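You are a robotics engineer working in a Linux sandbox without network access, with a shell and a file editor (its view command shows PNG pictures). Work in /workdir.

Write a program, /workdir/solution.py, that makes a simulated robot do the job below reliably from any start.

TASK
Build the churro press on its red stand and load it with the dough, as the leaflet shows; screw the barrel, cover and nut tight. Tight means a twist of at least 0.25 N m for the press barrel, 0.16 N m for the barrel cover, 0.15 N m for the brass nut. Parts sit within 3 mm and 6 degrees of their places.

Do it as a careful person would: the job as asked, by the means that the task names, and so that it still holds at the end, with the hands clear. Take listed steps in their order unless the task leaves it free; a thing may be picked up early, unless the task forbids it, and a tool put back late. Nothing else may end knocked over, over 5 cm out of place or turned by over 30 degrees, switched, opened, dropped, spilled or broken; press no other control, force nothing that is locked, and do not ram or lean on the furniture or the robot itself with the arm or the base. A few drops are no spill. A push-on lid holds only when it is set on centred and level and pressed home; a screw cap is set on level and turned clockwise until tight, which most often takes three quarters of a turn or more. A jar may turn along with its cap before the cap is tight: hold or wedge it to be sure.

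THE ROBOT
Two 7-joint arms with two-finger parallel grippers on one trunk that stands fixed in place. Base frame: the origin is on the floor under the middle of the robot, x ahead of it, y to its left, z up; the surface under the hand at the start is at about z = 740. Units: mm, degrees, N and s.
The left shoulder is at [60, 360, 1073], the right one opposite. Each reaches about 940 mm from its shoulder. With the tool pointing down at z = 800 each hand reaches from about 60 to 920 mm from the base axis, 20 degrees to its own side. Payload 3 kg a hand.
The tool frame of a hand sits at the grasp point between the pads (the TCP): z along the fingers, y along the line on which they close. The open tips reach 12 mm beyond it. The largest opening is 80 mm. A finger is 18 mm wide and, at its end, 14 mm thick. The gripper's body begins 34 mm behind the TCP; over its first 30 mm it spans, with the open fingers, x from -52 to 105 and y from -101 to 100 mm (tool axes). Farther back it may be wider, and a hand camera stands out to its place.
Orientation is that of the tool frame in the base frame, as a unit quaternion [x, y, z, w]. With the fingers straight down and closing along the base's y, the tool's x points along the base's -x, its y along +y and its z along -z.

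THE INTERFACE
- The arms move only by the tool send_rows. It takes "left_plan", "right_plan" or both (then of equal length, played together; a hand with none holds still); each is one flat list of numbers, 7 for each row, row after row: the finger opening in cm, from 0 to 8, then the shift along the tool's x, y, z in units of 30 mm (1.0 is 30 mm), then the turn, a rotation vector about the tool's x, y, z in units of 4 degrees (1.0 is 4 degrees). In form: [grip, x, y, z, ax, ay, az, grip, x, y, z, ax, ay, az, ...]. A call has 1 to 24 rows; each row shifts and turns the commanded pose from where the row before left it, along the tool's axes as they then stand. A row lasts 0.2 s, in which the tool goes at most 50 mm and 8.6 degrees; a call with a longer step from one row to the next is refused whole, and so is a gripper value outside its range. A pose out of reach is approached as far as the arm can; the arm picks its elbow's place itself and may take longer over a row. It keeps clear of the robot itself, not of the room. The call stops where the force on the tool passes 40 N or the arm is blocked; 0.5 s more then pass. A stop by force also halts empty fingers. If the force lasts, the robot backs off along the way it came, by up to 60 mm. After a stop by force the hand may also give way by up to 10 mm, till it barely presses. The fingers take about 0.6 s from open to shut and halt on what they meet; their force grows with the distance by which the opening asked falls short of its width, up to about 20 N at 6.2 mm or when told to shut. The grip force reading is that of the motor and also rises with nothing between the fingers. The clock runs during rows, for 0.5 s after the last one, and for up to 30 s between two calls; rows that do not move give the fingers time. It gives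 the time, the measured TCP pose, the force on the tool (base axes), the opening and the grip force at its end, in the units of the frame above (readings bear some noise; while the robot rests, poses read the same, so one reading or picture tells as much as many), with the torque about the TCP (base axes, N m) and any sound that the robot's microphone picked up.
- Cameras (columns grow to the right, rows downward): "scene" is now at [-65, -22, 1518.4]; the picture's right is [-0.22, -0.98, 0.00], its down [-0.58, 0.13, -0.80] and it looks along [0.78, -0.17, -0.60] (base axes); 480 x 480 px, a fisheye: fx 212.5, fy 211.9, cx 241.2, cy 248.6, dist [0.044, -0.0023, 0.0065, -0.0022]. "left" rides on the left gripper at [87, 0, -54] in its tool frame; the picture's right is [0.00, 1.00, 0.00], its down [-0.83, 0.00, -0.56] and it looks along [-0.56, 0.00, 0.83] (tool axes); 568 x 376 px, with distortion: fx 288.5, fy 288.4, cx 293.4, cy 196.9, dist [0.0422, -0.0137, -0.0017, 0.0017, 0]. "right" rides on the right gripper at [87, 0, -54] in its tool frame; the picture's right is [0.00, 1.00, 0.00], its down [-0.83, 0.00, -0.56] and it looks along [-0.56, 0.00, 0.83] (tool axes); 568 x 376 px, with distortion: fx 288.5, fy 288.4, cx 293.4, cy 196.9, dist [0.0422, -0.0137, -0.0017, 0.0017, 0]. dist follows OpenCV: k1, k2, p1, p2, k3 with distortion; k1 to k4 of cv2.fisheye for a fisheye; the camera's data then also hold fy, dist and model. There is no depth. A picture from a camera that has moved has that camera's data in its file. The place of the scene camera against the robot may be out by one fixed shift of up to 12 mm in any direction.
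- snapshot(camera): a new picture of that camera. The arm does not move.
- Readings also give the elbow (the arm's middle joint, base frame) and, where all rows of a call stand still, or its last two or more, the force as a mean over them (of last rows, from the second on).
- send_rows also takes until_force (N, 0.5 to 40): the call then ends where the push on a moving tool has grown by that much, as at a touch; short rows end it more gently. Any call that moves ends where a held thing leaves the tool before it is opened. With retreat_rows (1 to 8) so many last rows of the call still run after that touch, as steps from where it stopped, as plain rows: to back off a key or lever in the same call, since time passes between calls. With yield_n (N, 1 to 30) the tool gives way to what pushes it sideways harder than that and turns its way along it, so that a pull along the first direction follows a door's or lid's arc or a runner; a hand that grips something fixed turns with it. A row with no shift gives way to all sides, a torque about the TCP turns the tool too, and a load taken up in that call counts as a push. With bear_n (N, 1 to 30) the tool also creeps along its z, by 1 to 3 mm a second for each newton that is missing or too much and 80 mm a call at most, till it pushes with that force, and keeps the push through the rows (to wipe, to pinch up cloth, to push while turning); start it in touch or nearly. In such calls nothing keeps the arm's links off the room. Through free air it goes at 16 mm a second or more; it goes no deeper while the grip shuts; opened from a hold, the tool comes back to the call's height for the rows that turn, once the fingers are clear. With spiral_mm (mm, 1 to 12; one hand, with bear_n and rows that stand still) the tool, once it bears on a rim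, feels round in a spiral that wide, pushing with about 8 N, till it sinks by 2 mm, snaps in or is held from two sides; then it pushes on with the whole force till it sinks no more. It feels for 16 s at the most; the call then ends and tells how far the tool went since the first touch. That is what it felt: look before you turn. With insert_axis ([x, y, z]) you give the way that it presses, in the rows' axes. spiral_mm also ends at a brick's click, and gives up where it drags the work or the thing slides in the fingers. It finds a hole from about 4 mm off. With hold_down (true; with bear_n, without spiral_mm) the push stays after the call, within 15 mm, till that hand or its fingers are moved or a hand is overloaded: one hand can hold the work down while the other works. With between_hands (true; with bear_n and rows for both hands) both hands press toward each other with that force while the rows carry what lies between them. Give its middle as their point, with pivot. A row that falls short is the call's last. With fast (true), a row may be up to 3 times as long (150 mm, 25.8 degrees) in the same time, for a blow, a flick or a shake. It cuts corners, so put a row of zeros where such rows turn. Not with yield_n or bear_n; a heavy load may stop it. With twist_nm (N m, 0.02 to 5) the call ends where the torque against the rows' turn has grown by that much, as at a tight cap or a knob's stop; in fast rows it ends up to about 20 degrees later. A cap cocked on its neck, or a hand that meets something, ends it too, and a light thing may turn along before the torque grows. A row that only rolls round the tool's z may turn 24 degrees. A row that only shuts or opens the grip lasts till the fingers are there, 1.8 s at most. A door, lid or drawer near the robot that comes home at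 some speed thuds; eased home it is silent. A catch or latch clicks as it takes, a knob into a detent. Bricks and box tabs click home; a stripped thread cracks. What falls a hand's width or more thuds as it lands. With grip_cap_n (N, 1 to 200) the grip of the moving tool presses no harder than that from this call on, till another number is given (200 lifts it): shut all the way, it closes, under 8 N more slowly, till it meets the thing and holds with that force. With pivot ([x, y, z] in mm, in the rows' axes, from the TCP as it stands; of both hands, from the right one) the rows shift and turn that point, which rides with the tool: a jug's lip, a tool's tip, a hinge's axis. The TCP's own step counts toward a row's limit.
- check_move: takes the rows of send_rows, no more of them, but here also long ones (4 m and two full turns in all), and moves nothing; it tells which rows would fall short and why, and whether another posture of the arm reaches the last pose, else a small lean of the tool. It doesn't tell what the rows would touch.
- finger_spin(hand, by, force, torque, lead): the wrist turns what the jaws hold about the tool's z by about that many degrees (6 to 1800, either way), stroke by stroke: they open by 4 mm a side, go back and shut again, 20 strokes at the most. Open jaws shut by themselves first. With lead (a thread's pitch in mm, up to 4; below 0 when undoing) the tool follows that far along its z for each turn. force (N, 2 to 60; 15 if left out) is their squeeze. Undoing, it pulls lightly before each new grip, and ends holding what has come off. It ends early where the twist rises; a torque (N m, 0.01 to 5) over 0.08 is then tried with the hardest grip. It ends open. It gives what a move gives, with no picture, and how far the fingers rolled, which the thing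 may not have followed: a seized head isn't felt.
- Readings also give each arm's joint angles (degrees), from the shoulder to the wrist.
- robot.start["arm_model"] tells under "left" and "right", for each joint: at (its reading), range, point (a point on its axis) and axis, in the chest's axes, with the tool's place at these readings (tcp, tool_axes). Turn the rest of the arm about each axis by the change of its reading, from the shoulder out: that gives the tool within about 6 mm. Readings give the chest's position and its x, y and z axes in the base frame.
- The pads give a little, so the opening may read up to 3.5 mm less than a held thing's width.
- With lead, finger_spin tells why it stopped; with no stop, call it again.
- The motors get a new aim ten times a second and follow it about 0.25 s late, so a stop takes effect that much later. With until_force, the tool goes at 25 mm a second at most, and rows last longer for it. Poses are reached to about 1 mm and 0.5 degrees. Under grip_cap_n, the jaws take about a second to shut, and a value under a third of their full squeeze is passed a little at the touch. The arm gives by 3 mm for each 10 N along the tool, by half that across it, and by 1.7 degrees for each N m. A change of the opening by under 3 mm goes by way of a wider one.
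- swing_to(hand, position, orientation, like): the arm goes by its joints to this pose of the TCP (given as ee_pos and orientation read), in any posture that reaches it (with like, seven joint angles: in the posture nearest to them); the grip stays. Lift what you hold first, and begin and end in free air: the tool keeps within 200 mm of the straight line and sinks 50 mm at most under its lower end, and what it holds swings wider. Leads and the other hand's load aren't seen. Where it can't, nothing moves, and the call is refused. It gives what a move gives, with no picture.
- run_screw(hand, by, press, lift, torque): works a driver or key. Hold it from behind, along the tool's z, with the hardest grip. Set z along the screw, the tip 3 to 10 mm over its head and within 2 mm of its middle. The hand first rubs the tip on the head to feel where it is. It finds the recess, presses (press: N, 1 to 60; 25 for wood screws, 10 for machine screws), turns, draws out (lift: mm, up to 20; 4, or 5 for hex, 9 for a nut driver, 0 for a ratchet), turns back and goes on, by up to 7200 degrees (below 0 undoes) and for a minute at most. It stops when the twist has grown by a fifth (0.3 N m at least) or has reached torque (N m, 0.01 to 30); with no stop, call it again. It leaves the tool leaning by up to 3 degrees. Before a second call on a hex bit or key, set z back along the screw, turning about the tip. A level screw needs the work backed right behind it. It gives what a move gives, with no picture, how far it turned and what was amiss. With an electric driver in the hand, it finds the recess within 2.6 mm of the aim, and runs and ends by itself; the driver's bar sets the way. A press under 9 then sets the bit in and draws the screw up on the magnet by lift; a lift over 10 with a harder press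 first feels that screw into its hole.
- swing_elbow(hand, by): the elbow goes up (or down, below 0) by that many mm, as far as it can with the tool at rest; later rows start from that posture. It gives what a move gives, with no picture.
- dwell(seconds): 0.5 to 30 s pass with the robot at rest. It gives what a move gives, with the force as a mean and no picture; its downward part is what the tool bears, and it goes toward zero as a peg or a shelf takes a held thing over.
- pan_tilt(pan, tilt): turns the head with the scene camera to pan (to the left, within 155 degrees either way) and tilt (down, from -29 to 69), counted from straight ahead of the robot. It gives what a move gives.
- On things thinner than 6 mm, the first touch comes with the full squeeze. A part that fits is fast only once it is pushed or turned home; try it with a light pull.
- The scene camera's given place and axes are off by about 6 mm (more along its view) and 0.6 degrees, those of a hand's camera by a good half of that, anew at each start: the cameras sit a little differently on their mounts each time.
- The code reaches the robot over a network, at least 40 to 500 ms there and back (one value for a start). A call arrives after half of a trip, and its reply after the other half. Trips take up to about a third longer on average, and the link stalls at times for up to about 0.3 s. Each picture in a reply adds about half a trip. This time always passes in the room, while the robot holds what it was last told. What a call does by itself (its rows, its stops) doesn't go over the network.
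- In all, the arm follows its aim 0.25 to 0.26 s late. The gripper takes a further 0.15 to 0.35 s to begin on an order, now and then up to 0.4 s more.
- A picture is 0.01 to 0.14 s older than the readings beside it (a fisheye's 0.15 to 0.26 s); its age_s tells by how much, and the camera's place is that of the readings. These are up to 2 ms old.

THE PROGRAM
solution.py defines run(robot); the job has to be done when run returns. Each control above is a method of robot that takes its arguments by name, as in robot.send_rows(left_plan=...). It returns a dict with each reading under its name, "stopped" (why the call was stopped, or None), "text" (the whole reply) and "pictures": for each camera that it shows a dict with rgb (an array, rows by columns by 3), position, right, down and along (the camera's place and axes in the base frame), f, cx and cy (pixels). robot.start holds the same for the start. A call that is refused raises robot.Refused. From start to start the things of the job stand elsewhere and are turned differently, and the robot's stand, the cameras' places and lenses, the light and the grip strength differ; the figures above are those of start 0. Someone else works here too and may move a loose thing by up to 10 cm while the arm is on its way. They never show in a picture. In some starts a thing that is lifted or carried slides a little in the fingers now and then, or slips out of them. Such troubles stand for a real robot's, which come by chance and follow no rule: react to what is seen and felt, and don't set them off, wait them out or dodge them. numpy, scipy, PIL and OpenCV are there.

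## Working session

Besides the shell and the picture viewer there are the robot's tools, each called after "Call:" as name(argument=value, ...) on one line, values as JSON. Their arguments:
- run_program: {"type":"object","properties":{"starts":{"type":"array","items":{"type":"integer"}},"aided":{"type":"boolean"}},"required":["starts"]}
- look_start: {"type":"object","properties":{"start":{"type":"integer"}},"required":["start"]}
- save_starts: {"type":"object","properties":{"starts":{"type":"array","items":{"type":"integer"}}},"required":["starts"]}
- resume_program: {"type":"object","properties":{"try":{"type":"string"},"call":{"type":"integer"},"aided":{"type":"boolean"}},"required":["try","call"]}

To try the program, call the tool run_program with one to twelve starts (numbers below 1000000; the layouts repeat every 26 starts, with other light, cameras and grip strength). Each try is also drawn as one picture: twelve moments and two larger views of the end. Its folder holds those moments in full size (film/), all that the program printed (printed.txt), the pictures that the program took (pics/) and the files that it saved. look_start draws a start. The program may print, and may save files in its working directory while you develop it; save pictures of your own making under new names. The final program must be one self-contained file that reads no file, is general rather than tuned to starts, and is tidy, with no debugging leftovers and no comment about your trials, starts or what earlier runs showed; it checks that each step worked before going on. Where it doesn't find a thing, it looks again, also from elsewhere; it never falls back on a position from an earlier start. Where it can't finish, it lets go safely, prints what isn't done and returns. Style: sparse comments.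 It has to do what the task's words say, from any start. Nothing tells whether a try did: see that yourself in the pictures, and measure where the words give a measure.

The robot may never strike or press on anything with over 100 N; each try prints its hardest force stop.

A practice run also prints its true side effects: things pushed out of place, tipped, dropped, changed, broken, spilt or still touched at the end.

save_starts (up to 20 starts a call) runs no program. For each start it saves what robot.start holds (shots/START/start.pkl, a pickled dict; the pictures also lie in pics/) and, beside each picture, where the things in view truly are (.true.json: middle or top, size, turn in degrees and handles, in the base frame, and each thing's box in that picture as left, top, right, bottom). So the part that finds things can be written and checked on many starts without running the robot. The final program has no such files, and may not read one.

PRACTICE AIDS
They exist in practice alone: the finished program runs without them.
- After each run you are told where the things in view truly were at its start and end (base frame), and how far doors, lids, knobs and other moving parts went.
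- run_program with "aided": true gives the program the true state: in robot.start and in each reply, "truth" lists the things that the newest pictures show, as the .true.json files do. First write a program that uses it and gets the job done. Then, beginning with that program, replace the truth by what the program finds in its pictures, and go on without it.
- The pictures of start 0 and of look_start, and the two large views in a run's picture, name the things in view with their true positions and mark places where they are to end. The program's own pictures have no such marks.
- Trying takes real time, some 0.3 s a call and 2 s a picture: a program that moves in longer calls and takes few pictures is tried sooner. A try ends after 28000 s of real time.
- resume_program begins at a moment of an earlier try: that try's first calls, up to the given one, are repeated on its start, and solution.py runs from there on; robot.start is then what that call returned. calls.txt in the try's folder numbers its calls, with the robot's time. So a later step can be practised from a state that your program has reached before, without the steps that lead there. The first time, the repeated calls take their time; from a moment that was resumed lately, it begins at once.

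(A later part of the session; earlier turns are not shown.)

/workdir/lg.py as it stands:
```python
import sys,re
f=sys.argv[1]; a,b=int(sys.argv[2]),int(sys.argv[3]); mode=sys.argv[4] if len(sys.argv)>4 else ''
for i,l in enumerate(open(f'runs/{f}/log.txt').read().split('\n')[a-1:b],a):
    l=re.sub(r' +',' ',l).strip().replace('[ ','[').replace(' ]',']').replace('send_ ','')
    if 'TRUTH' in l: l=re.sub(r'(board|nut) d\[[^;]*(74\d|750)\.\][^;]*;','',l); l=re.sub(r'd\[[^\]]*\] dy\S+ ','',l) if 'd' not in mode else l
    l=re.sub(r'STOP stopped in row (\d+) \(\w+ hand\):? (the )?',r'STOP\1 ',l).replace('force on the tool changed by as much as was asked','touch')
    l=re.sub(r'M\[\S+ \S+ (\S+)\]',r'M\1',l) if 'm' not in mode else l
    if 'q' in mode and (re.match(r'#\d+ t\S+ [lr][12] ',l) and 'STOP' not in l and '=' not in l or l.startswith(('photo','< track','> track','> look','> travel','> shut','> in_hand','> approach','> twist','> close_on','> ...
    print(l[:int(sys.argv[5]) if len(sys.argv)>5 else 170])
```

Call:
run_program(starts=[5,11,16,6], aided=true)

```text
start 5: the program ran to its end; ended at 542 s after 268 calls; force stops 0; side effects: none; picture: runs/030_start5/film.png
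truly, at the start (base frame, mm): press stand middle [752.0, 11.0, 772.0], turned -114.0 degrees; nozzle collar middle [563.0, 102.0, 753.0], turned -50.0 degrees; star nozzle middle [405.0, 120.0, 747.0], turned 24.0 degrees; sealing ring middle [678.0, 478.0, 743.0], turned 143.0 degrees; dough roll middle [478.0, 444.0, 769.0], turned 53.0 degrees; press plunger middle [771.0, -138.0, 808.0], turned 116.0 degrees; wooden handle middle [714.0, -285.0, 747.0], turned -59.0 degrees; press barrel middle [546.0, 293.0, 797.0], turned 64.0 degrees; barrel cover middle [512.0, -142.0, 752.0], turned 33.0 degrees; brass nut middle [656.0, -380.0, 750.0], turned 11.0 degrees; dough board middle [660.0, 320.0, 746.0], turned -90.0 degrees
truly, at the end (base frame, mm): press stand middle [752.0, 11.0, 772.0], turned -114.0 degrees; nozzle collar middle [752.0, 10.0, 799.0], turned 65.0 degrees; sealing ring middle [752.0, 9.0, 801.0], turned 132.0 degrees; dough roll middle [752.0, 8.0, 851.0], turned 50.0 degrees; press plunger middle [752.0, 10.0, 948.0], turned 116.0 degrees; wooden handle middle [714.0, -285.0, 747.0], turned -59.0 degrees; press barrel middle [752.0, 10.0, 861.0], turned -130.0 degrees; barrel cover middle [512.0, -142.0, 752.0], turned 33.0 degrees; brass nut middle [656.0, -380.0, 750.0], turned 11.0 degrees
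DROP nozzle collar [0.4 0.7 0. ]
nozzle collar: the nozzle collar slipped out of the fingers
DROP star nozzle [5.6 2.9 0. ]
star nozzle: the star nozzle slipped out of the fingers
DROP sealing ring [ 0.9 -9.5  0. ]
sealing ring: the sealing ring slipped out of the fingers
DROP press barrel [ 0.1 -1.7  0. ]
press barrel: the press barrel slipped out of the fingers
DROP dough [3.5 6.6 0. ]
dough: the dough slipped out of the fingers
DROP plunger [2.2 1.8 0. ]
plunger: the plunger slipped out of the fingers
plunger: no hand can look at the press
plunger: no hand can look at the press
plunger: no hand can look at the press
plunger: no hand can look at the press
plunger: no hand can look at the press
gave up on this step: plunger. Not done: plunger, barrel cover, handle, brass nut
t=542 calls=268 cpu=110

start 11: the program ran to its end; ended at 1438 s after 708 calls; force stops 0; side effects: none; picture: runs/030_start11/film.png
truly, at the start (base frame, mm): press stand middle [764.0, -207.0, 772.0], turned 146.0 degrees; nozzle collar middle [559.0, 376.0, 753.0], turned -159.0 degrees; star nozzle middle [724.0, -5.0, 747.0], turned -120.0 degrees; sealing ring middle [393.0, 156.0, 743.0], turned 112.0 degrees; dough roll middle [819.0, 372.0, 761.0], turned 0.0 degrees; press plunger middle [609.0, -208.0, 808.0], turned -13.0 degrees; wooden handle middle [476.0, -364.0, 747.0], turned -173.0 degrees; press barrel middle [521.0, 103.0, 797.0], turned -100.0 degrees; barrel cover middle [627.0, -34.0, 752.0], turned 48.0 degrees; brass nut middle [580.0, -501.0, 750.0], turned -4.0 degrees; dough board middle [796.0, 240.0, 746.0], turned -66.0 degrees
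truly, at the end (base frame, mm): press stand middle [764.0, -207.0, 772.0], turned 146.0 degrees; nozzle collar middle [764.0, -207.0, 799.0], turned 145.0 degrees; sealing ring middle [763.0, -207.0, 801.0], turned 123.0 degrees; press plunger middle [763.0, -207.0, 948.0], turned 147.0 degrees; wooden handle middle [763.0, -207.0, 995.0], turned -35.0 degrees; press barrel middle [764.0, -207.0, 861.0], turned -17.0 degrees; barrel cover middle [764.0, -207.0, 921.0], turned 96.0 degrees
DROP nozzle collar [0.6 0.1 0. ]
nozzle collar: the nozzle collar slipped out of the fingers
DROP star nozzle [-2.9  1.7  0. ]
star nozzle: the star nozzle slipped out of the fingers
star nozzle: things keep moving
DROP sealing ring [5.  6.3 0. ]
sealing ring: the sealing ring slipped out of the fingers
DROP press barrel [-0.  2.  0.]
press barrel: the press barrel slipped out of the fingers
DROP dough [0.3 0.8 0. ]
dough: the dough slipped out of the fingers
DROP plunger [-0.9  2.6  0. ]
plunger: the plunger slipped out of the fingers
DROP barrel cover [-1.2 -0.4  0. ]
barrel cover: the barrel cover slipped out of the fingers
DROP handle [-0.2  2.8  0. ]
handle: the handle slipped out of the fingers
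DROP brass nut [1.7 1.4 0. ]
brass nut: the brass nut slipped out of the fingers
brass nut: no hand can hold the handle
The press is built, loaded and screwed tight.
t=1438 calls=708 cpu=183

start 16: the program ran to its end; ended at 1969 s after 808 calls; force stops 0; side effects: none; picture: runs/030_start16/film.png
truly, at the start (base frame, mm): press stand middle [586.0, 45.0, 772.0], turned -96.0 degrees; nozzle collar middle [406.0, 27.0, 753.0], turned 69.0 degrees; star nozzle middle [482.0, 447.0, 747.0], turned 21.0 degrees; sealing ring middle [528.0, 246.0, 743.0], turned -47.0 degrees; dough roll middle [704.0, 166.0, 761.0], turned -169.0 degrees; press plunger middle [470.0, -342.0, 808.0], turned -94.0 degrees; wooden handle middle [582.0, -327.0, 747.0], turned -86.0 degrees; press barrel middle [742.0, -19.0, 797.0], turned 136.0 degrees; barrel cover middle [596.0, -168.0, 752.0], turned -29.0 degrees; brass nut middle [498.0, -179.0, 750.0], turned 47.0 degrees; dough board middle [662.0, 296.0, 746.0], turned -109.0 degrees
truly, at the end (base frame, mm): press stand middle [540.0, 11.0, 772.0], turned -98.0 degrees; nozzle collar middle [540.0, 11.0, 799.0], turned 81.0 degrees; wooden handle middle [540.0, 10.0, 995.0], turned -174.0 degrees; press barrel middle [540.0, 11.0, 861.0], turned -3.0 degrees; barrel cover middle [540.0, 11.0, 921.0], turned 165.0 degrees; brass nut middle [728.0, -428.0, 752.0], turned -40.0 degrees
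DROP nozzle collar [ 0.6 -0.6  0. ]
nozzle collar: the nozzle collar slipped out of the fingers
star nozzle: the star nozzle slipped out of the fingers
star nozzle: the star nozzle slipped out of the fingers
DROP sealing ring [2.  1.4 0. ]
sealing ring: the sealing ring slipped out of the fingers
DROP press barrel [-2.2 -0.3  0. ]
press barrel: the press barrel slipped out of the fingers
DROP dough [3.4 2.1 0. ]
dough: the dough slipped out of the fingers
DROP plunger [ 0.1 -0.7  0. ]
plunger: the plunger slipped out of the fingers
plunger: the fingers closed on 5 mm instead of on the plunger
plunger: the fingers closed on 5 mm instead of on the plunger
DROP barrel cover [-2.3 -1.8  0. ]
barrel cover: the barrel cover slipped out of the fingers
DROP handle [-0.   0.5  0. ]
handle: the handle slipped out of the fingers
DROP brass nut [-0.5  0.9  0. ]
brass nut: the brass nut slipped out of the fingers
brass nut: the brass nut does not go into its place
brass nut: the brass nut slipped out of the fingers
brass nut: the fingers closed on 5 mm instead of on the brass nut
brass nut: the brass nut does not go into its place
brass nut: the brass nut does not go into its place
gave up on this step: brass nut. Not done: brass nut
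withdrawing: the brass nut slipped out of the fingers
withdrawing: the brass nut slipped out of the fingers
t=1968 calls=808 cpu=191

start 6: the program ran to its end; ended at 1358 s after 645 calls; force stops 0; side effects: none; picture: runs/030_start6/film.png
truly, at the start (base frame, mm): press stand middle [759.0, 73.0, 772.0], turned 177.0 degrees; nozzle collar middle [476.0, 244.0, 753.0], turned 24.0 degrees; star nozzle middle [481.0, 11.0, 747.0], turned -157.0 degrees; sealing ring middle [472.0, 382.0, 743.0], turned 54.0 degrees; dough roll middle [603.0, 441.0, 769.0], turned 65.0 degrees; press plunger middle [765.0, -62.0, 808.0], turned 69.0 degrees; wooden handle middle [580.0, -239.0, 747.0], turned -166.0 degrees; press barrel middle [825.0, 376.0, 797.0], turned 169.0 degrees; barrel cover middle [564.0, 0.0, 752.0], turned -114.0 degrees; brass nut middle [711.0, -289.0, 750.0], turned 42.0 degrees; dough board middle [710.0, 320.0, 746.0], turned -90.0 degrees
truly, at the end (base frame, mm): press stand middle [759.0, 72.0, 772.0], turned 177.0 degrees; nozzle collar middle [760.0, 72.0, 799.0], turned -3.0 degrees; sealing ring middle [760.0, 72.0, 801.0], turned 23.0 degrees; press plunger middle [760.0, 71.0, 948.0], turned 83.0 degrees; wooden handle middle [760.0, 71.0, 995.0], turned -4.0 degrees; press barrel middle [760.0, 72.0, 861.0], turned 4.0 degrees; barrel cover middle [760.0, 72.0, 921.0], turned -118.0 degrees; brass nut middle [760.0, 71.0, 1011.0], turned 26.0 degrees
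DROP nozzle collar [0.8 0.3 0. ]
nozzle collar: the nozzle collar slipped out of the fingers
DROP star nozzle [9.5 6.5 0. ]
star nozzle: the star nozzle slipped out of the fingers
DROP sealing ring [7.1 6.9 0. ]
sealing ring: the sealing ring slipped out of the fingers
DROP press barrel [0.6 0.6 0. ]
press barrel: the press barrel slipped out of the fingers
DROP dough [-2.5 -4.9  0. ]
dough: the dough slipped out of the fingers
DROP plunger [-2.1  0.2  0. ]
plunger: the plunger slipped out of the fingers
plunger: the fingers closed on 5 mm instead of on the plunger
DROP barrel cover [-1.7 -0.2  0. ]
barrel cover: the barrel cover slipped out of the fingers
DROP handle [1.5 0.1 0. ]
handle: the handle slipped out of the fingers
brass nut: the brass nut is not where it was
DROP brass nut [ 0.9 -0.1  0. ]
brass nut: the brass nut slipped out of the fingers
The press is built, loaded and screwed tight.
t=1358 calls=645 cpu=167
```

```bash
cd /workdir && f() { python lg.py $1 $2 $3 "" 210 | grep -v "^[<>] \(track\|travel\|look\|shut\|regrip\|at_press\)" | grep -v "^#.*swing"; }; n=$(grep -n "! approach things keep" runs/030_start11/log.txt | head -1 | cut -d: -f1); f 030_start11 $((n-52)) $((n+1)); echo; n=$(grep -n "no hand can hold" runs/030_start11/log.txt | head -1 | cut -d: -f1); f 030_start11 $((n-6)) $((n+8)); echo; n=$(grep -n "closed on 5 mm" runs/030_start6/log.txt | head -1 | cut -d: -f1); f 030_start6 $((n-42)) $((n+1));  echo; n=$(grep -n "is not where it was" runs/030_start6/log.txt | head -1 | cut -d: -f1); f 030_start6 $((n-12)) $((n+2)); grep -n "nut d" runs/030_start6/log.txt | cut -c1-20 | head -3
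```

```text
> find_on_press star nozzle []
< inspect False
TRUTH collar T[764. -206. 799.] y146 t0; nozzle T[761. -206. 817.] y-115 t8; roll T[819. 372. 761.] y0 t90; 
> step star nozzle
> mount star nozzle
> take star nozzle
> approach star nozzle
#110 t232.6 r22 ([761.3 -205.9 862.7] y60.1 t-0.1) F[-0.1 0.2 0.6] M-0.02 w59.3
photo #112 right j [7. 44. 7. 85. -6. 52. -44.]
TRUTH collar T[764. -206. 799.] y146 t0; nozzle T[761. -206. 817.] y-115 t8; roll T[819. 372. 761.] y0 t90;
#113 t236.9 r8 ([760.4 -205.9 863.4] y105.0 t-0.1) F[-0.3 0.8 0.] M-0.02 w59.3
photo #115 right j [10. 44. 3. 85. -3. 51. -91.]
TRUTH collar T[764. -206. 799.] y146 t0; nozzle T[761. -206. 817.] y-115 t8; roll T[819. 372. 761.] y0 t90;
#116 t240.7 r6 ([760.3 -206.1 863.2] y75.0 t-0.0) F[0.9 -0.7 0.3] M-0.03 w59.3
photo #117 right j [14. 44. -2. 85. 2. 51. -64.]
TRUTH collar T[764. -206. 799.] y146 t0; nozzle T[761. -206. 817.] y-115 t8; roll T[819. 372. 761.] y0 t90;
#118 t243.3 r6 ([760.4 -206.4 863.1] y105.0 t0.2) F[0.4 -0.3 0.4] M0.02 w59.3
photo #119 right j [9. 44. 4. 85. -4. 51. -90.]
TRUTH collar T[764. -206. 799.] y146 t0; nozzle T[761. -206. 817.] y-115 t8; roll T[819. 372. 761.] y0 t90;
#120 t246.0 r6 ([760.7 -206.6 862.5] y75.0 t-0.1) F[-0.1 2.1 -0.3] M-0.01 w59.3
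photo #121 right j [13. 44. -1. 85. 1. 51. -63.]
TRUTH collar T[764. -206. 799.] y146 t0; nozzle T[761. -206. 817.] y-115 t8; roll T[819. 372. 761.] y0 t90;
#122 t248.5 r6 ([760.6 -205.9 862.7] y105.0 t0.2) F[0. -0.1 0.] M-0.02 w59.3
photo #123 right j [9. 44. 5. 85. -4. 51. -90.]
TRUTH collar T[764. -206. 799.] y146 t0; nozzle T[761. -206. 817.] y-115 t8; roll T[819. 372. 761.] y0 t90;
! approach things keep moving
! take things keep moving

#584 t1194.3 r1 ([763.8 -207.3 1019.4] y199.8 t0.2) F[0.1 0.6 -0.1] M-0.04 w24.8
> stroke right brass nut -80
#585 t1198.8 r19 ([763.6 -206.6 1018.9] y-80.0 t-0.3) F[0.6 0.9 0.2] M0.01 w24.7 twist_nm=0.17
< stroke False
< screw [right False]
! tighten_nut no hand can hold the handle
! step no hand can hold the handle
> recover brass nut
> free_hands
> let_go right 37.7 1.06e+03
#586 t1201.8 r1 ([763.6 -206.8 1018.8] y-80.0 t-0.3) F[-0.8 0.1 -0.1] M0.00 w37.9
#587 t1203.3 r5 ([763.6 -206.4 1060.1] y-80.0 t-0.3) F[-1.1 0.3 -0.8] M0.02 w37.9

> free_hands
> let_go left 13 958
#247 t524.2 l1 ([757.4 71.4 1111.1] y-40.1 t-12.2) F[-0.3 -0.3 0.] M0.02 w13.1
#248 t525.4 l2 ([757.5 71.3 1116.4] y-40.1 t-12.2) F[-0.1 -0.8 1.] M0.02 w13.1
> inspect plunger
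> photographs left [([759.2 71.4 1080.5] y77.6 t0.0) ([759.2 71.4 1080.5] y-22.4 t0.0) ([759.2 71.4 1080.5] y-122.4 t0.0)]
#249 t529.7 l18 ([759.3 71.5 1081.4] y77.5 t0.2) F[0.8 0.1 -0.4] M-0.03 w79.7
photo #251 left j [20. 44. 5. 52. -4. 84. 101.]
#252 t535.4 l16 ([759.1 72. 1080.6] y-22.4 t0.2) F[0.6 0.2 0.4] M0.01 w79.7
photo #254 left j [20. 44. 5. 52. -3. 84. 1.]
#255 t541.0 l16 ([758.9 71.5 1080.3] y-122.1 t-0.1) F[0. 0.4 0.] M0.00 w79.7
photo #257 left j [19. 44. 6. 52. -4. 85. -99.]
> find_on_press plunger []
< inspect False
TRUTH stand T[759. 73. 772.] y177 t0; collar T[759. 73. 799.] y-3 t0; roll T[760. 70. 851.] y51 t0; plunger T[759. 73. 948.] y80 t0; handle T[580. -239. 747.] y-166 t0; barrel T[759. 73. 861.] y4 t0; 
> step plunger
> mount plunger
> take plunger
> approach plunger
#258 t552.5 l1 ([759.5 72.3 1059.7] y-120.1 t0.0) F[0.2 0.1 0.3] M-0.01 w32.9
photo #259 left j [19. 43. 6. 56. -4. 81. -96.]
TRUTH stand T[759. 73. 772.] y177 t0; collar T[759. 73. 799.] y-3 t0; roll T[760. 70. 851.] y51 t0; plunger T[759. 73. 948.] y80 t0; handle T[580. -239. 747.] y-166 t0; barrel T[759. 73. 861.] y4 t0; 
< approach Move(0.6 left ([758.4 71. 1016.3] y-120.0 t0.0) o34 None)
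> close_on Move(0.6 left ([758.4 71. 1016.3] y-120.0 t0.0) o34 None) <plunger [759.1 71. 968.] y-13 l1.0>
#260 t554.3 l1 ([758.1 71. 1059.9] y-120.1 t0.0) F[-0.5 0.5 -0.1] M0.03 w32.9
#261 t557.0 l10 ([758.2 71.2 1015.5] y-120.1 t0.0) F[0.2 0.3 -0.2] M-0.05 w32.9 until_force=7
#262 t558.5 l1 ([758.2 71.2 1015.8] y-120.1 t0.0) F[-0.4 -0.3 -0.9] M-0.03 w4.8
! shut the fingers closed on 5 mm instead of on the plunger
! close_on the fingers closed on 5 mm instead of on the plunger

#446 t959.1 l19 ([450.2 520.7 1099.1] y-0.1 t-0.1) F[0.1 0.1 0.] M0.01 w80.1
#448 t963.6 r13 ([709.7 -288.4 793.4] y-0.1 t11.9) F[-0.2 0.5 0.2] M0.00 w49.2
photo #450 right j [4. 46. 2. 90. 0. 56. 6.]
> find brass nut [] [[526.3 -476.]
[897.3 -105.]]
< find False
! look the brass nut is not where it was
TRUTH handle T[760. 72. 995.] y-91 t0;
! approach the brass nut is not where it was
59: TRUTH stand d[ 0
83:TRUTH nozzle d[ 1
96:    TRUTH nozzle 
```

```bash
cd /workdir && f() { python lg.py $1 $2 $3 "" 200 | grep -v "^[<>] \(track\|travel\|look\|shut\|regrip\|at_press\|find\|photo\|step\|mount\|free\|recov\|let_go\|approach\)" | grep -v "^#.*swing\|^photo\|^! \(mount\|take\|close\|insert\)"; }; n=$(grep -n "> step brass" runs/030_start16/log.txt | head -1 | cut -d: -f1); f 030_start16 $((n+20)) $((n+260)) | grep -v "^#.* [lr][0-9]* .*w\(79\|80\)" | cut -c1-170
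```

```text
#583 t1410.5 r19 ([538.9 10.9 1050.8] y219.9 t0.2) F[0. 0.7 0.7] M-0.01 w24.9
TRUTH roll T[543. 9. 851.] y-25 t180; handle T[540. 11. 995.] y-171 t0;
#586 t1414.0 r1 ([539.1 12.3 1050.] y219.9 t0.1) F[-1.2 0.9 -1.2] M-0.01 w24.9
#587 t1415.8 r1 ([539.1 12.2 1050.1] y219.9 t0.1) F[0.6 0.2 0.] M0.00 w30.9 heard: thud, thud
#588 t1417.8 dwell l ([449.8 520.3 1099.8] y-0.1 t-0.1) F[0.2 0.6 -0.1] M0.03 w71.4 r ([539.1 12.2 1050.1] y219.9 t0.1) F[0.9 -0.7 -0.1] M0.00 w30.9 seconds=1
#589 t1419.6 r4 ([538.8 12.7 1075.4] y219.9 t0.1) F[-0.8 -0.3 -0.5] M0.01 w30.9
#590 t1421.1 r1 ([538.8 12.7 1075.2] y219.9 t0.1) F[0.5 0.2 -0.1] M0.01 w0.0
! step the brass nut slipped out of the fingers
#591 t1422.7 r1 ([538.8 12.7 1075.2] y219.9 t0.1) F[0.1 -0.4 -0.2] M0.00 w13.1
#592 t1424.0 r2 ([539.1 12.7 1080.5] y219.9 t0.1) F[0.9 -0.1 -0.8] M-0.01 w13.1
> inspect brass nut
> confirm brass nut []
< confirm False
< inspect False
TRUTH roll T[543. 9. 851.] y-25 t180; handle T[540. 11. 995.] y-173 t0;
> survey
TRUTH roll T[543. 9. 851.] y-25 t180; handle T[540. 11. 995.] y-173 t0;
> take brass nut
#626 t1492.2 r24 ([415.4 196. 807.2] y15.1 t-0.0) F[-1.1 1.1 0.2] M0.00 w49.0
#627 t1493.5 r2 ([415.7 194.9 790.] y15.1 t-0.0) F[-0.3 -0.6 0.1] M0.00 w49.0
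TRUTH roll T[543. 9. 851.] y-25 t180; handle T[540. 11. 995.] y-173 t0; nut T[415. 193. 752.] y140 t86;
> close_on Move(0.2 right ([416.8 194.6 755.5] y15.0 t0.0) o49 None) <brass nut [416.8 194.6 749.] y-0 l0.0>
#629 t1495.8 r1 ([417.1 195. 790.3] y15.1 t-0.1) F[0. 0.4 -0.3] M0.03 w49.0
#630 t1498.3 r8 ([416.6 194.7 755.2] y15.1 t-0.1) F[-0.2 -0.1 -0.1] M-0.02 w49.0 until_force=7
#631 t1500.4 r1 ([416.7 194.3 754.7] y15.1 t-0.1) F[-0.3 -0.2 -0.1] M0.01 w27.8
#632 t1502.4 r5 ([415.7 194.3 790.5] y15.1 t-0.1) F[0.1 -0.2 0.1] M0.02 w27.8
< take right
> insert right
#633 t1508.5 r24 ([484. 92.3 1023.7] y128.9 t0.0) F[-0.3 -0.2 -1.2] M0.01 w27.8
#634 t1512.5 r15 ([540. 10.8 1049.3] y219.6 t-0.1) F[0. -0.2 0.2] M0.01 w27.8
TRUTH roll T[543. 9. 851.] y-25 t180; handle T[540. 11. 995.] y-173 t0; nut T[540. 14. 1048.] y-15 t86;
> lower Move(0.3 right ([539.7 11.3 1022.5] y220.0 t-0.1) o38 -60)
#638 t1518.1 r1 ([539.6 11.6 1040.5] y220.1 t-0.4) F[-0.6 -0.3 -0.5] M0.01 w27.8
#639 t1520.3 r14 ([539.2 11.6 1029.4] y220.1 t-0.4) F[0.3 -0.3 -0.5] M0.00 w27.8 until_force=4 STOP6 touch; the commanded pose now l
#640 t1521.9 r9 ([539.3 11.9 1029.4] y220.1 t-0.1) F[0. -0.1 0.1] M0.00 w27.8 until_force=4 STOP3 touch; the commanded pose now l
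#641 t1539.5 r4 ([538.5 14. 1029.5] y220.4 t0.1) F[-0.2 -0.5 4.7] M0.01 w27.8 bear_n=6 spiral_mm=3.5 the right tool went since the first touch: [-1.2, 1.8, 0.1]
< lower False
#642 t1541.3 r4 ([537.8 14.1 1047.3] y219.9 t0.0) F[-0.4 0.3 0.1] M-0.01 w27.8
#643 t1542.7 r1 ([539.3 12. 1047.2] y219.4 t-0.2) F[-0.6 0.8 -1.5] M0.00 w27.8
TRUTH roll T[543. 9. 851.] y-25 t180; handle T[540. 10. 995.] y-173 t0; nut T[540. 13. 1048.] y-16 t86;
> lower Move(0.3 right ([539.6 11.2 1022.5] y220.0 t-0.1) o38 -60)
#646 t1546.1 r1 ([539.7 11.3 1040.8] y219.9 t0.1) F[-0.1 -0.6 -0.3] M0.00 w27.8
#647 t1548.5 r14 ([539.4 11.2 1029.6] y219.9 t0.1) F[0.5 1.2 0.3] M0.04 w27.8 until_force=4 STOP7 touch; the commanded pose now l
#648 t1550.0 r9 ([539.6 11.5 1029.6] y219.9 t0.1) F[0.6 0.2 -0.5] M0.01 w27.8 until_force=4 STOP3 touch; the commanded pose now l
#649 t1567.6 r4 ([539.1 12.8 1029.5] y220.4 t-0.0) F[0.9 0.4 5.7] M0.02 w27.8 bear_n=6 spiral_mm=3.5 the right tool went since the first touch: [-0.9, 1.1, 0.0]
< lower False
#650 t1569.3 r4 ([537.6 13.7 1046.7] y219.9 t-0.3) F[1.2 0.2 0.3] M0.02 w27.8
! step the brass nut does not go into its place
> put_down right
#651 t1575.2 r24 ([492.6 -128.1 994.4] y54.2 t-0.0) F[0.4 0.4 -1.2] M0.00 w27.8
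#652 t1578.0 r21 ([475.4 -176.3 968.3] y-4.2 t-0.0) F[1.1 -0.6 -0.3] M0.00 w0.1 heard: thud STOP10 held thing left the tool; the commanded pose is now the measured one
! travel the brass nut slipped out of the fingers
! approach the brass nut slipped out of the fingers
! put_down the brass nut slipped out of the fingers
! free_hands the brass nut slipped out of the fingers
! recover the brass nut slipped out of the fingers
#653 t1579.3 r1 ([475.7 -176. 968.3] y-4.2 t-0.0) F[0. -0.8 0.6] M-0.01 w13.1
#654 t1581.2 r5 ([475.8 -176.1 1000.3] y-4.2 t-0.0) F[-0.2 0.2 -0.2] M-0.01 w13.1
> inspect brass nut
> confirm brass nut []
< confirm False
< inspect False
TRUTH nozzle T[541. 10. 815.] y1 t0; roll T[543. 9. 851.] y-25 t180; handle T[540. 11. 995.] y-172 t0;
> survey
TRUTH nozzle T[541. 10. 815.] y1 t0; roll T[543. 9. 851.] y-25 t180; handle T[540. 11. 995.] y-172 t0;
> take brass nut
#691 t1654.1 l18 ([325.8 -105.5 791.9] y0.0 t0.1) F[0. 0.3 0.] M-0.04 w49.8
TRUTH nozzle T[541. 10. 815.] y1 t0; roll T[543. 9. 851.] y-25 t180; handle T[540. 11. 995.] y-172 t0; nut T[327. -108. 752.] y-32 t47;
> close_on Move(0.2 left ([328.2 -108.5 755.5] y0.0 t0.0) o49 None) <brass nut [328.2 -108.5 749.] y0 l0.0>
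#694 t1658.0 l1 ([328.3 -108.2 790.6] y-0.0 t-0.1) F[-1. 0.1 1.1] M-0.01 w49.8
#695 t1660.5 l8 ([328.2 -109.9 754.9] y-0.0 t-0.1) F[-0.9 0.3 0.2] M0.00 w49.8 until_force=7
```

```bash
cd /workdir && ls && wc -l src/*.py && cat src/a_base.py src/b_shapes.py
```

```text
build.sh
camu.py
dev.py
devhooks.py
e1.py
e2.py
e3.py
e4.py
e5.py
e6.py
ed.py
ex1.py
ex10.py
ex11.py
ex12.py
ex13.py
ex2.py
ex3.py
ex4.py
ex5.py
ex6.py
ex7.py
ex8.py
ex9.py
exlib.py
exp_drop.py
exp_hang.py
layouts.py
lg.py
lib0.py
lying.pkl
mont.py
pics
runs
shots
solution.py
src
src_021
src_024
src_028
start0
sv.py
t_acc.py
t_cal.py
t_close.py
t_col.py
t_col2.py
t_dbg.py
t_det.py
t_det2.py
t_find.py
t_find2.py
t_find3.py
t_find4.py
t_hand.py
t_ik.py
t_ik2.py
t_ik3.py
t_in.py
t_moved.py
t_noz.py
t_perch.py
t_plan.py
t_set.py
t_sharp.py
t_slide.py
t_track.py
t_wind.py
up.py
v
v1.png
view.png
  102 src/a_base.py
  214 src/b_shapes.py
  556 src/c_vision.py
  254 src/d_motion.py
  352 src/e_plan.py
  435 src/f_task.py
 1913 total
"""Builds the churro press on its stand, following the ten steps of the leaflet."""
from collections import namedtuple
from functools import cache, cached_property
from itertools import product

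import cv2
import numpy as np
from scipy import ndimage
from scipy.sparse.csgraph import dijkstra
from scipy.spatial import cKDTree
from scipy.spatial.transform import Rotation

TABLE = 740.0
UP = np.array([0.0, 0.0, 1.0])


class Trouble(Exception):
    """A step did not go as planned."""


def vec(*values):
    return np.hstack(values).astype(float)


def norm(v):
    return np.linalg.norm(v, axis=-1)


def unit(v):
    return v / (norm(v)[..., None] + 1e-12)


def wrap(angle, period=360.0):
    return (angle + period / 2) % period - period / 2


def turn(rotvec):
    return Rotation.from_rotvec(rotvec, degrees=True).as_matrix()


def rotvec(matrix):
    return Rotation.from_matrix(matrix).as_rotvec(degrees=True)


def about_z(angle):
    c, s = np.cos(np.radians(angle)), np.sin(np.radians(angle))
    return np.array([[c, -s, 0], [s, c, 0], [0, 0, 1]])


def about_y(angle):
    c, s = np.cos(np.radians(angle)), np.sin(np.radians(angle))
    return np.array([[c, 0, s], [0, 1, 0], [-s, 0, c]])


def bearing(v):
    return float(np.degrees(np.arctan2(v[1], v[0])))


class Frame(namedtuple('Frame', 'pos rot')):
    def points(self, local):
        return local @ self.rot.T + self.pos

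    def local(self, points):
        return (points - self.pos) @ self.rot

    def then(self, other):
        return Frame(self.points(other.pos), self.rot @ other.rot)

    def inverse(self):
        return Frame(-self.pos @ self.rot, self.rot.T)

    @property
    def yaw(self):
        return bearing(self.rot[:, 0])

    @property
    def lean(self):
        return float(np.degrees(np.arccos(np.clip(self.rot[2, 2], -1, 1))))


class Pose(namedtuple('Pose', 'pos yaw tilt', defaults=[0.0])):
    """A tool pose whose fingers close level. Yaw is not wrapped; a positive tilt raises the camera."""

    @property
    def frame(self):
        return Frame(self.pos, about_z(self.yaw) @ about_y(self.tilt + 180))

    def at(self, z):
        return self._replace(pos=vec(self.pos[:2], z))

    def shifted(self, shift):
        return self._replace(pos=self.pos + shift)

    def raised(self, dz):
        return self.at(self.pos[2] + dz)

    def near(self, other, shift, angle):
        return norm(self.pos - other.pos) < shift and np.hypot(self.yaw - other.yaw, self.tilt - other.tilt) < angle

    def towards(self, other, t):
        return Pose(*(a + (b - a) * t for a, b in zip(self, other)))



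# ---------------------------------------------------------------- the shapes of things

RED, ORANGE, BRASS, GREY, BROWN, CREAM, SHINY, HAND, NOTHING = range(9)


def segment(a, b, step):
    count = max(1, int(round(norm(b - a) / step)))
    return a + (np.arange(count)[:, None] + 0.5) / count * (b - a), np.tile((b - a) / norm(b - a), (count, 1))


def stacked(rows):
    return tuple(np.concatenate(column) for column in zip(*rows))


class Solid(namedtuple('Solid', 'colour middle half round bore bevel')):
    """An upright box, cylinder or tube with rounded edges."""

    def distance(self, points):
        q = np.abs(points - self.middle)
        if self.round:
            radial = norm(q[..., :2])
            across = np.maximum(radial - self.half[0], self.bore - radial) if self.bore else radial - self.half[0]
            q = np.stack([across, q[..., 2] - self.half[2]], -1)
        else:
            q = q - self.half
        return norm(np.maximum(q, 0)) + np.minimum(q.max(-1), 0)

    def entry(self, eye, rays):
        """Where each ray from the eye first meets the solid, as a multiple of the ray."""
        eye = eye - self.middle
        rays = np.where(np.abs(rays) < 1e-9, 1e-9, rays).T
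        ends = (-self.half - eye)[:, None] / rays, (self.half - eye)[:, None] / rays
        first, last = np.minimum(*ends).max(0), np.maximum(*ends).min(0)
        if self.round:
            flat = rays[0] ** 2 + rays[1] ** 2
            nearest = -(eye[:2] @ rays[:2]) / flat
            miss = eye[:2] @ eye[:2] / flat - nearest ** 2
            outer, inner = (np.sqrt(np.maximum(r ** 2 / flat - miss, 0)) for r in (self.half[0], self.bore))
            first, last = np.maximum(first, nearest - outer), np.minimum(last, nearest + outer)
            first = np.where(np.abs(first - nearest) < inner, nearest + inner, first)
        return np.where((first < last) & (last > 0), first, np.inf)

    @property
    def corners(self):
        return self.half * [[1, 1, 0], [-1, 1, 0], [-1, -1, 0], [1, -1, 0]]

    def outline(self, step, radius=None):
        """Points round the cross-section, and the directions along it."""
        if not self.round:
            return stacked(segment(a, b, step) for a, b in zip(self.corners, np.roll(self.corners, -1, 0)))
        radius = radius or self.half[0]
        angle = np.linspace(0, 2 * np.pi, max(8, int(2 * np.pi * radius / step)), endpoint=False)
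        cos, sin = np.cos(angle), np.sin(angle)
        return radius * np.c_[cos, sin, 0 * cos], np.c_[-sin, cos, 0 * cos]

    def rims(self, step):
        """Points on the level edges, the directions along them, and the corners that rounding takes off."""
        loops = [(*self.outline(step), 1)] + ([(*self.outline(step, self.bore), 0)] if self.bore else [])
        return stacked((points + self.middle + self.half * UP * end, along,
                        outer * self.bevel * (np.cross(along, UP) + UP * end))
                       for points, along, outer in loops for end in (1, -1))

    def flanks(self, eye, step):
        feet, bevel = self.corners, self.bevel
        if self.round:
            toward = (eye - self.middle) * [1, 1, 0]
            reach = max(norm(toward), self.half[0])
            spread = np.degrees(np.arccos(self.half[0] / reach))
            feet, bevel = [about_z(side * spread) @ toward * self.half[0] / reach for side in (1, -1)], 0
        points, along = segment(self.middle - self.half * UP, self.middle + self.half * UP, step)
        return stacked((points + foot, along, 0 * points + bevel * np.sign(foot)) for foot in feet)

    def skin(self, step):
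        rise = self.half * UP
        wall = self.outline(step)[0] + segment(-rise, rise, step)[0][:, None]
        if self.round:
            radii = segment(vec(self.bore, 0, 0), self.half * [1, 0, 0], step)[0][:, 0]
            face = np.vstack([self.outline(step, radius)[0] for radius in radii])
        else:
            x, y = (segment(-self.half * axis, self.half * axis, step)[0] for axis in np.eye(3)[:2])
            face = (x + y[:, None]).reshape(-1, 3)
        return np.vstack([wall.reshape(-1, 3), face + rise, face - rise]) + self.middle


def tube(colour, width, low, high, bore=0.0, x=0.0, bevel=0.5):
    return Solid(colour, vec(x, 0, (low + high) / 2), vec(width, width, high - low) / 2, True, bore / 2, bevel)


def block(colour, *ranges, bevel=0.5):
    return Solid(colour, np.mean(ranges, 1), np.abs(np.diff(ranges)[:, 0]) / 2, False, 0.0, bevel)


class Shape:
    """Solids that make up one thing. Its frame lies in the middle of its underside; `period` is the
    turn after which it looks the same, 0 for a round thing."""

    def __init__(self, name, solids, period=0):
        self.name, self.solids, self.period = name, solids, period
        self.colour = min(s.colour for s in solids)
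        self.height = max(s.middle[2] + s.half[2] for s in solids)
        self.radius = max(norm(s.middle[:2]) + (s.half[0] if s.round else norm(s.half[:2])) for s in solids)
        self.size = np.hypot(self.radius, self.height / 2)
        self.step = float(np.clip(self.size / 16, 2, 12))

    @cached_property
    def rims(self):
        return stacked(s.rims(self.step) for s in self.solids)

    @cached_property
    def skin(self):
        skin = np.vstack([s.skin(self.step * 1.6) for s in self.solids])
        return skin[self.distance(skin) > -0.1]

    @cached_property
    def cloud(self):
        return np.vstack([self.skin, self.rims[0][::2]])

    def distance(self, points):
        return np.min([s.distance(points) for s in self.solids], 0)


# mm a turn; N m that count as tight; N m that end a stroke; degrees a row; mm of the arm's flex that push it on
Thread = namedtuple('Thread', 'pitch twist stop speed push')


class Part(Shape):
    """A thing to mount. It is gripped with the fingertips `tips` above its underside, is set on
    `seat` above the table, and then drops or is screwed down by `sink`."""

    def __init__(self, name, solids, tips, seat, sink=0.0, period=0, thread=None):
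        super().__init__(name, solids, period)
        self.tips, self.seat, self.sink, self.thread = tips, seat, sink, thread


class Body(namedtuple('Body', 'shape frame')):
    @property
    def middle(self):
        return self.frame.points(UP * self.shape.height / 2)

    @property
    def cloud(self):
        return self.frame.points(self.shape.cloud)

    def moved(self, motion):
        return Body(self.shape, motion.then(self.frame))

    def shifted(self, shift):
        return Body(self.shape, Frame(self.frame.pos + shift, self.frame.rot))

    def distance(self, points):
        return self.shape.distance(self.frame.local(points))

    def edges(self, eye):
        flanks = [s.flanks(self.frame.local(eye), self.shape.step) for s in self.shape.solids]
        points, along, corners = stacked([self.shape.rims] + flanks)
        return self.frame.points(points), along @ self.frame.rot.T, corners @ self.frame.rot.T


def cast(bodies, eye, rays):
    """For each ray, how far it gets, the body that it meets and the colour there."""
    depth, owner, colour = np.full(len(rays), np.inf), np.full(len(rays), -1), np.full(len(rays), NOTHING)
    units = rays / norm(rays)[:, None]
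    for number, body in enumerate(bodies):
        offset = body.middle - eye
        near = np.flatnonzero(offset @ offset - (units @ offset) ** 2 < body.shape.size ** 2)
        for solid in body.shape.solids if len(near) else []:
            entry = solid.entry(body.frame.local(eye), rays[near] @ body.frame.rot)
            first = entry < depth[near]
            depth[near[first]], owner[near[first]], colour[near[first]] = entry[first], number, solid.colour
    return depth, owner, colour


STAND = Shape('stand', [block(RED, (-80, 80), (-60, 60), (0, 16), bevel=3)] + [
    tube(SHINY, *size, x=x) for x in (-50, 50) for size in ((18, 16, 46), (8, 46, 63))], 180)
COLLAR = Part('nozzle collar', [
    block(GREY, (-62, -28), (-11, 11), (0, 12)), block(GREY, (28, 62), (-11, 11), (0, 12)),
    tube(GREY, 60, 0, 12, 46), tube(GREY, 47.5, 1, 26, 37.5), tube(GREY, 40, 0, 22, 24),
    tube(SHINY, 9.6, 11.9, 12.1, x=-50, bevel=0), tube(SHINY, 9.6, 11.9, 12.1, x=50, bevel=0)],
    tips=13.5, seat=46, period=180)
NOZZLE = Part('star nozzle', [tube(BRASS, 36, 0, 14, bevel=1)], tips=5.5, seat=68)
RING = Part('sealing ring', [tube(ORANGE, 59, 0, 6, 49.5)], tips=1.5, seat=58)
BARREL = Part('press barrel', [tube(SHINY, 58, 0, 107, 50), tube(RED, 62, 107, 114, 51)],
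              tips=77, seat=70, sink=6, thread=Thread(2.0, 0.25, 0.33, 7.5, 2.5))
DOUGH = Part('dough', [tube(CREAM, 43, 0, 58, bevel=4)], tips=45, seat=135, sink=53)
PLUNGER = Part('plunger', [tube(GREY, 47, 0, 12), tube(SHINY, 10, 12, 107), tube(SHINY, 8.5, 107, 120),
                           tube(SHINY, 6, 120, 135.5)], tips=104, seat=140)
COVER = Part('barrel cover', [tube(SHINY, 47, 0, 8, 11.5), tube(RED, 60, 8, 24, 11.5, bevel=1.5)],
             tips=10, seat=175, sink=6, thread=Thread(2.0, 0.16, 0.25, 7.5, 2.5))
HANDLE = Part('handle', [block(BROWN, (-60, 60), (-12, 12), (0, 14), bevel=1),
                         block(BROWN, (-4.3, 4.3), (-4.3, 4.3), (13.9, 14.1), bevel=0)],
              tips=2, seat=248, period=180)
NUT = Part('brass nut', [tube(BRASS, 14, 0, 4), tube(BRASS, 25.2, 4, 18, bevel=1)],
           tips=3.5, seat=267.8, sink=5.8, thread=Thread(1.0, 0.15, 0.17, 18, 3.5))
STEPS = [COLLAR, NOZZLE, RING, BARREL, DOUGH, PLUNGER, COVER, HANDLE, NUT]

BOARD = Shape('dough board', [block(GREY, (-55, 55), (-50, 50), (0, 12))], 180)
LEAFLET = Shape('leaflet', [block(GREY, (0, 130), (-220, 220), (0, 300))], 360)
BACK_SHELF = Shape('back of the counter', [block(GREY, (945, 1000), (-720, 720), (TABLE, TABLE + 135))])
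LEAFLET_FOOT = Shape('leaflet', [block(GREY, (0, 40), (-210, 210), (0, 1)),
                                 block(SHINY, (40, 60), (-230, 230), (0, 1))], 360)


@cache
def fingers(opening):
    ranges = [((-9.5, 9.5), (-1, 15), (2, 12)), ((-9.5, 9.5), (-2, 19), (-10, 2)),
              ((-10, 10), (0, 29), (-22, -10)), ((-11, 11), (2, 40), (-34, -22))]
    return [block(HAND, x, side * (opening / 2 + np.array(y)), z) for x, y, z in ranges for side in (1, -1)]


PALM = [block(HAND, (-21, 21), (-104, 104), (-52, -34)), block(HAND, (-33, 33), (-104, 104), (-150, -52)),
        block(HAND, (-53, -30), (-20, 20), (-85, -44)), block(HAND, (30, 80), (-18, 18), (-102, -70)),
        block(HAND, (76, 113), (-24, 24), (-86, -48)), tube(HAND, 100, -270, -105)]
```

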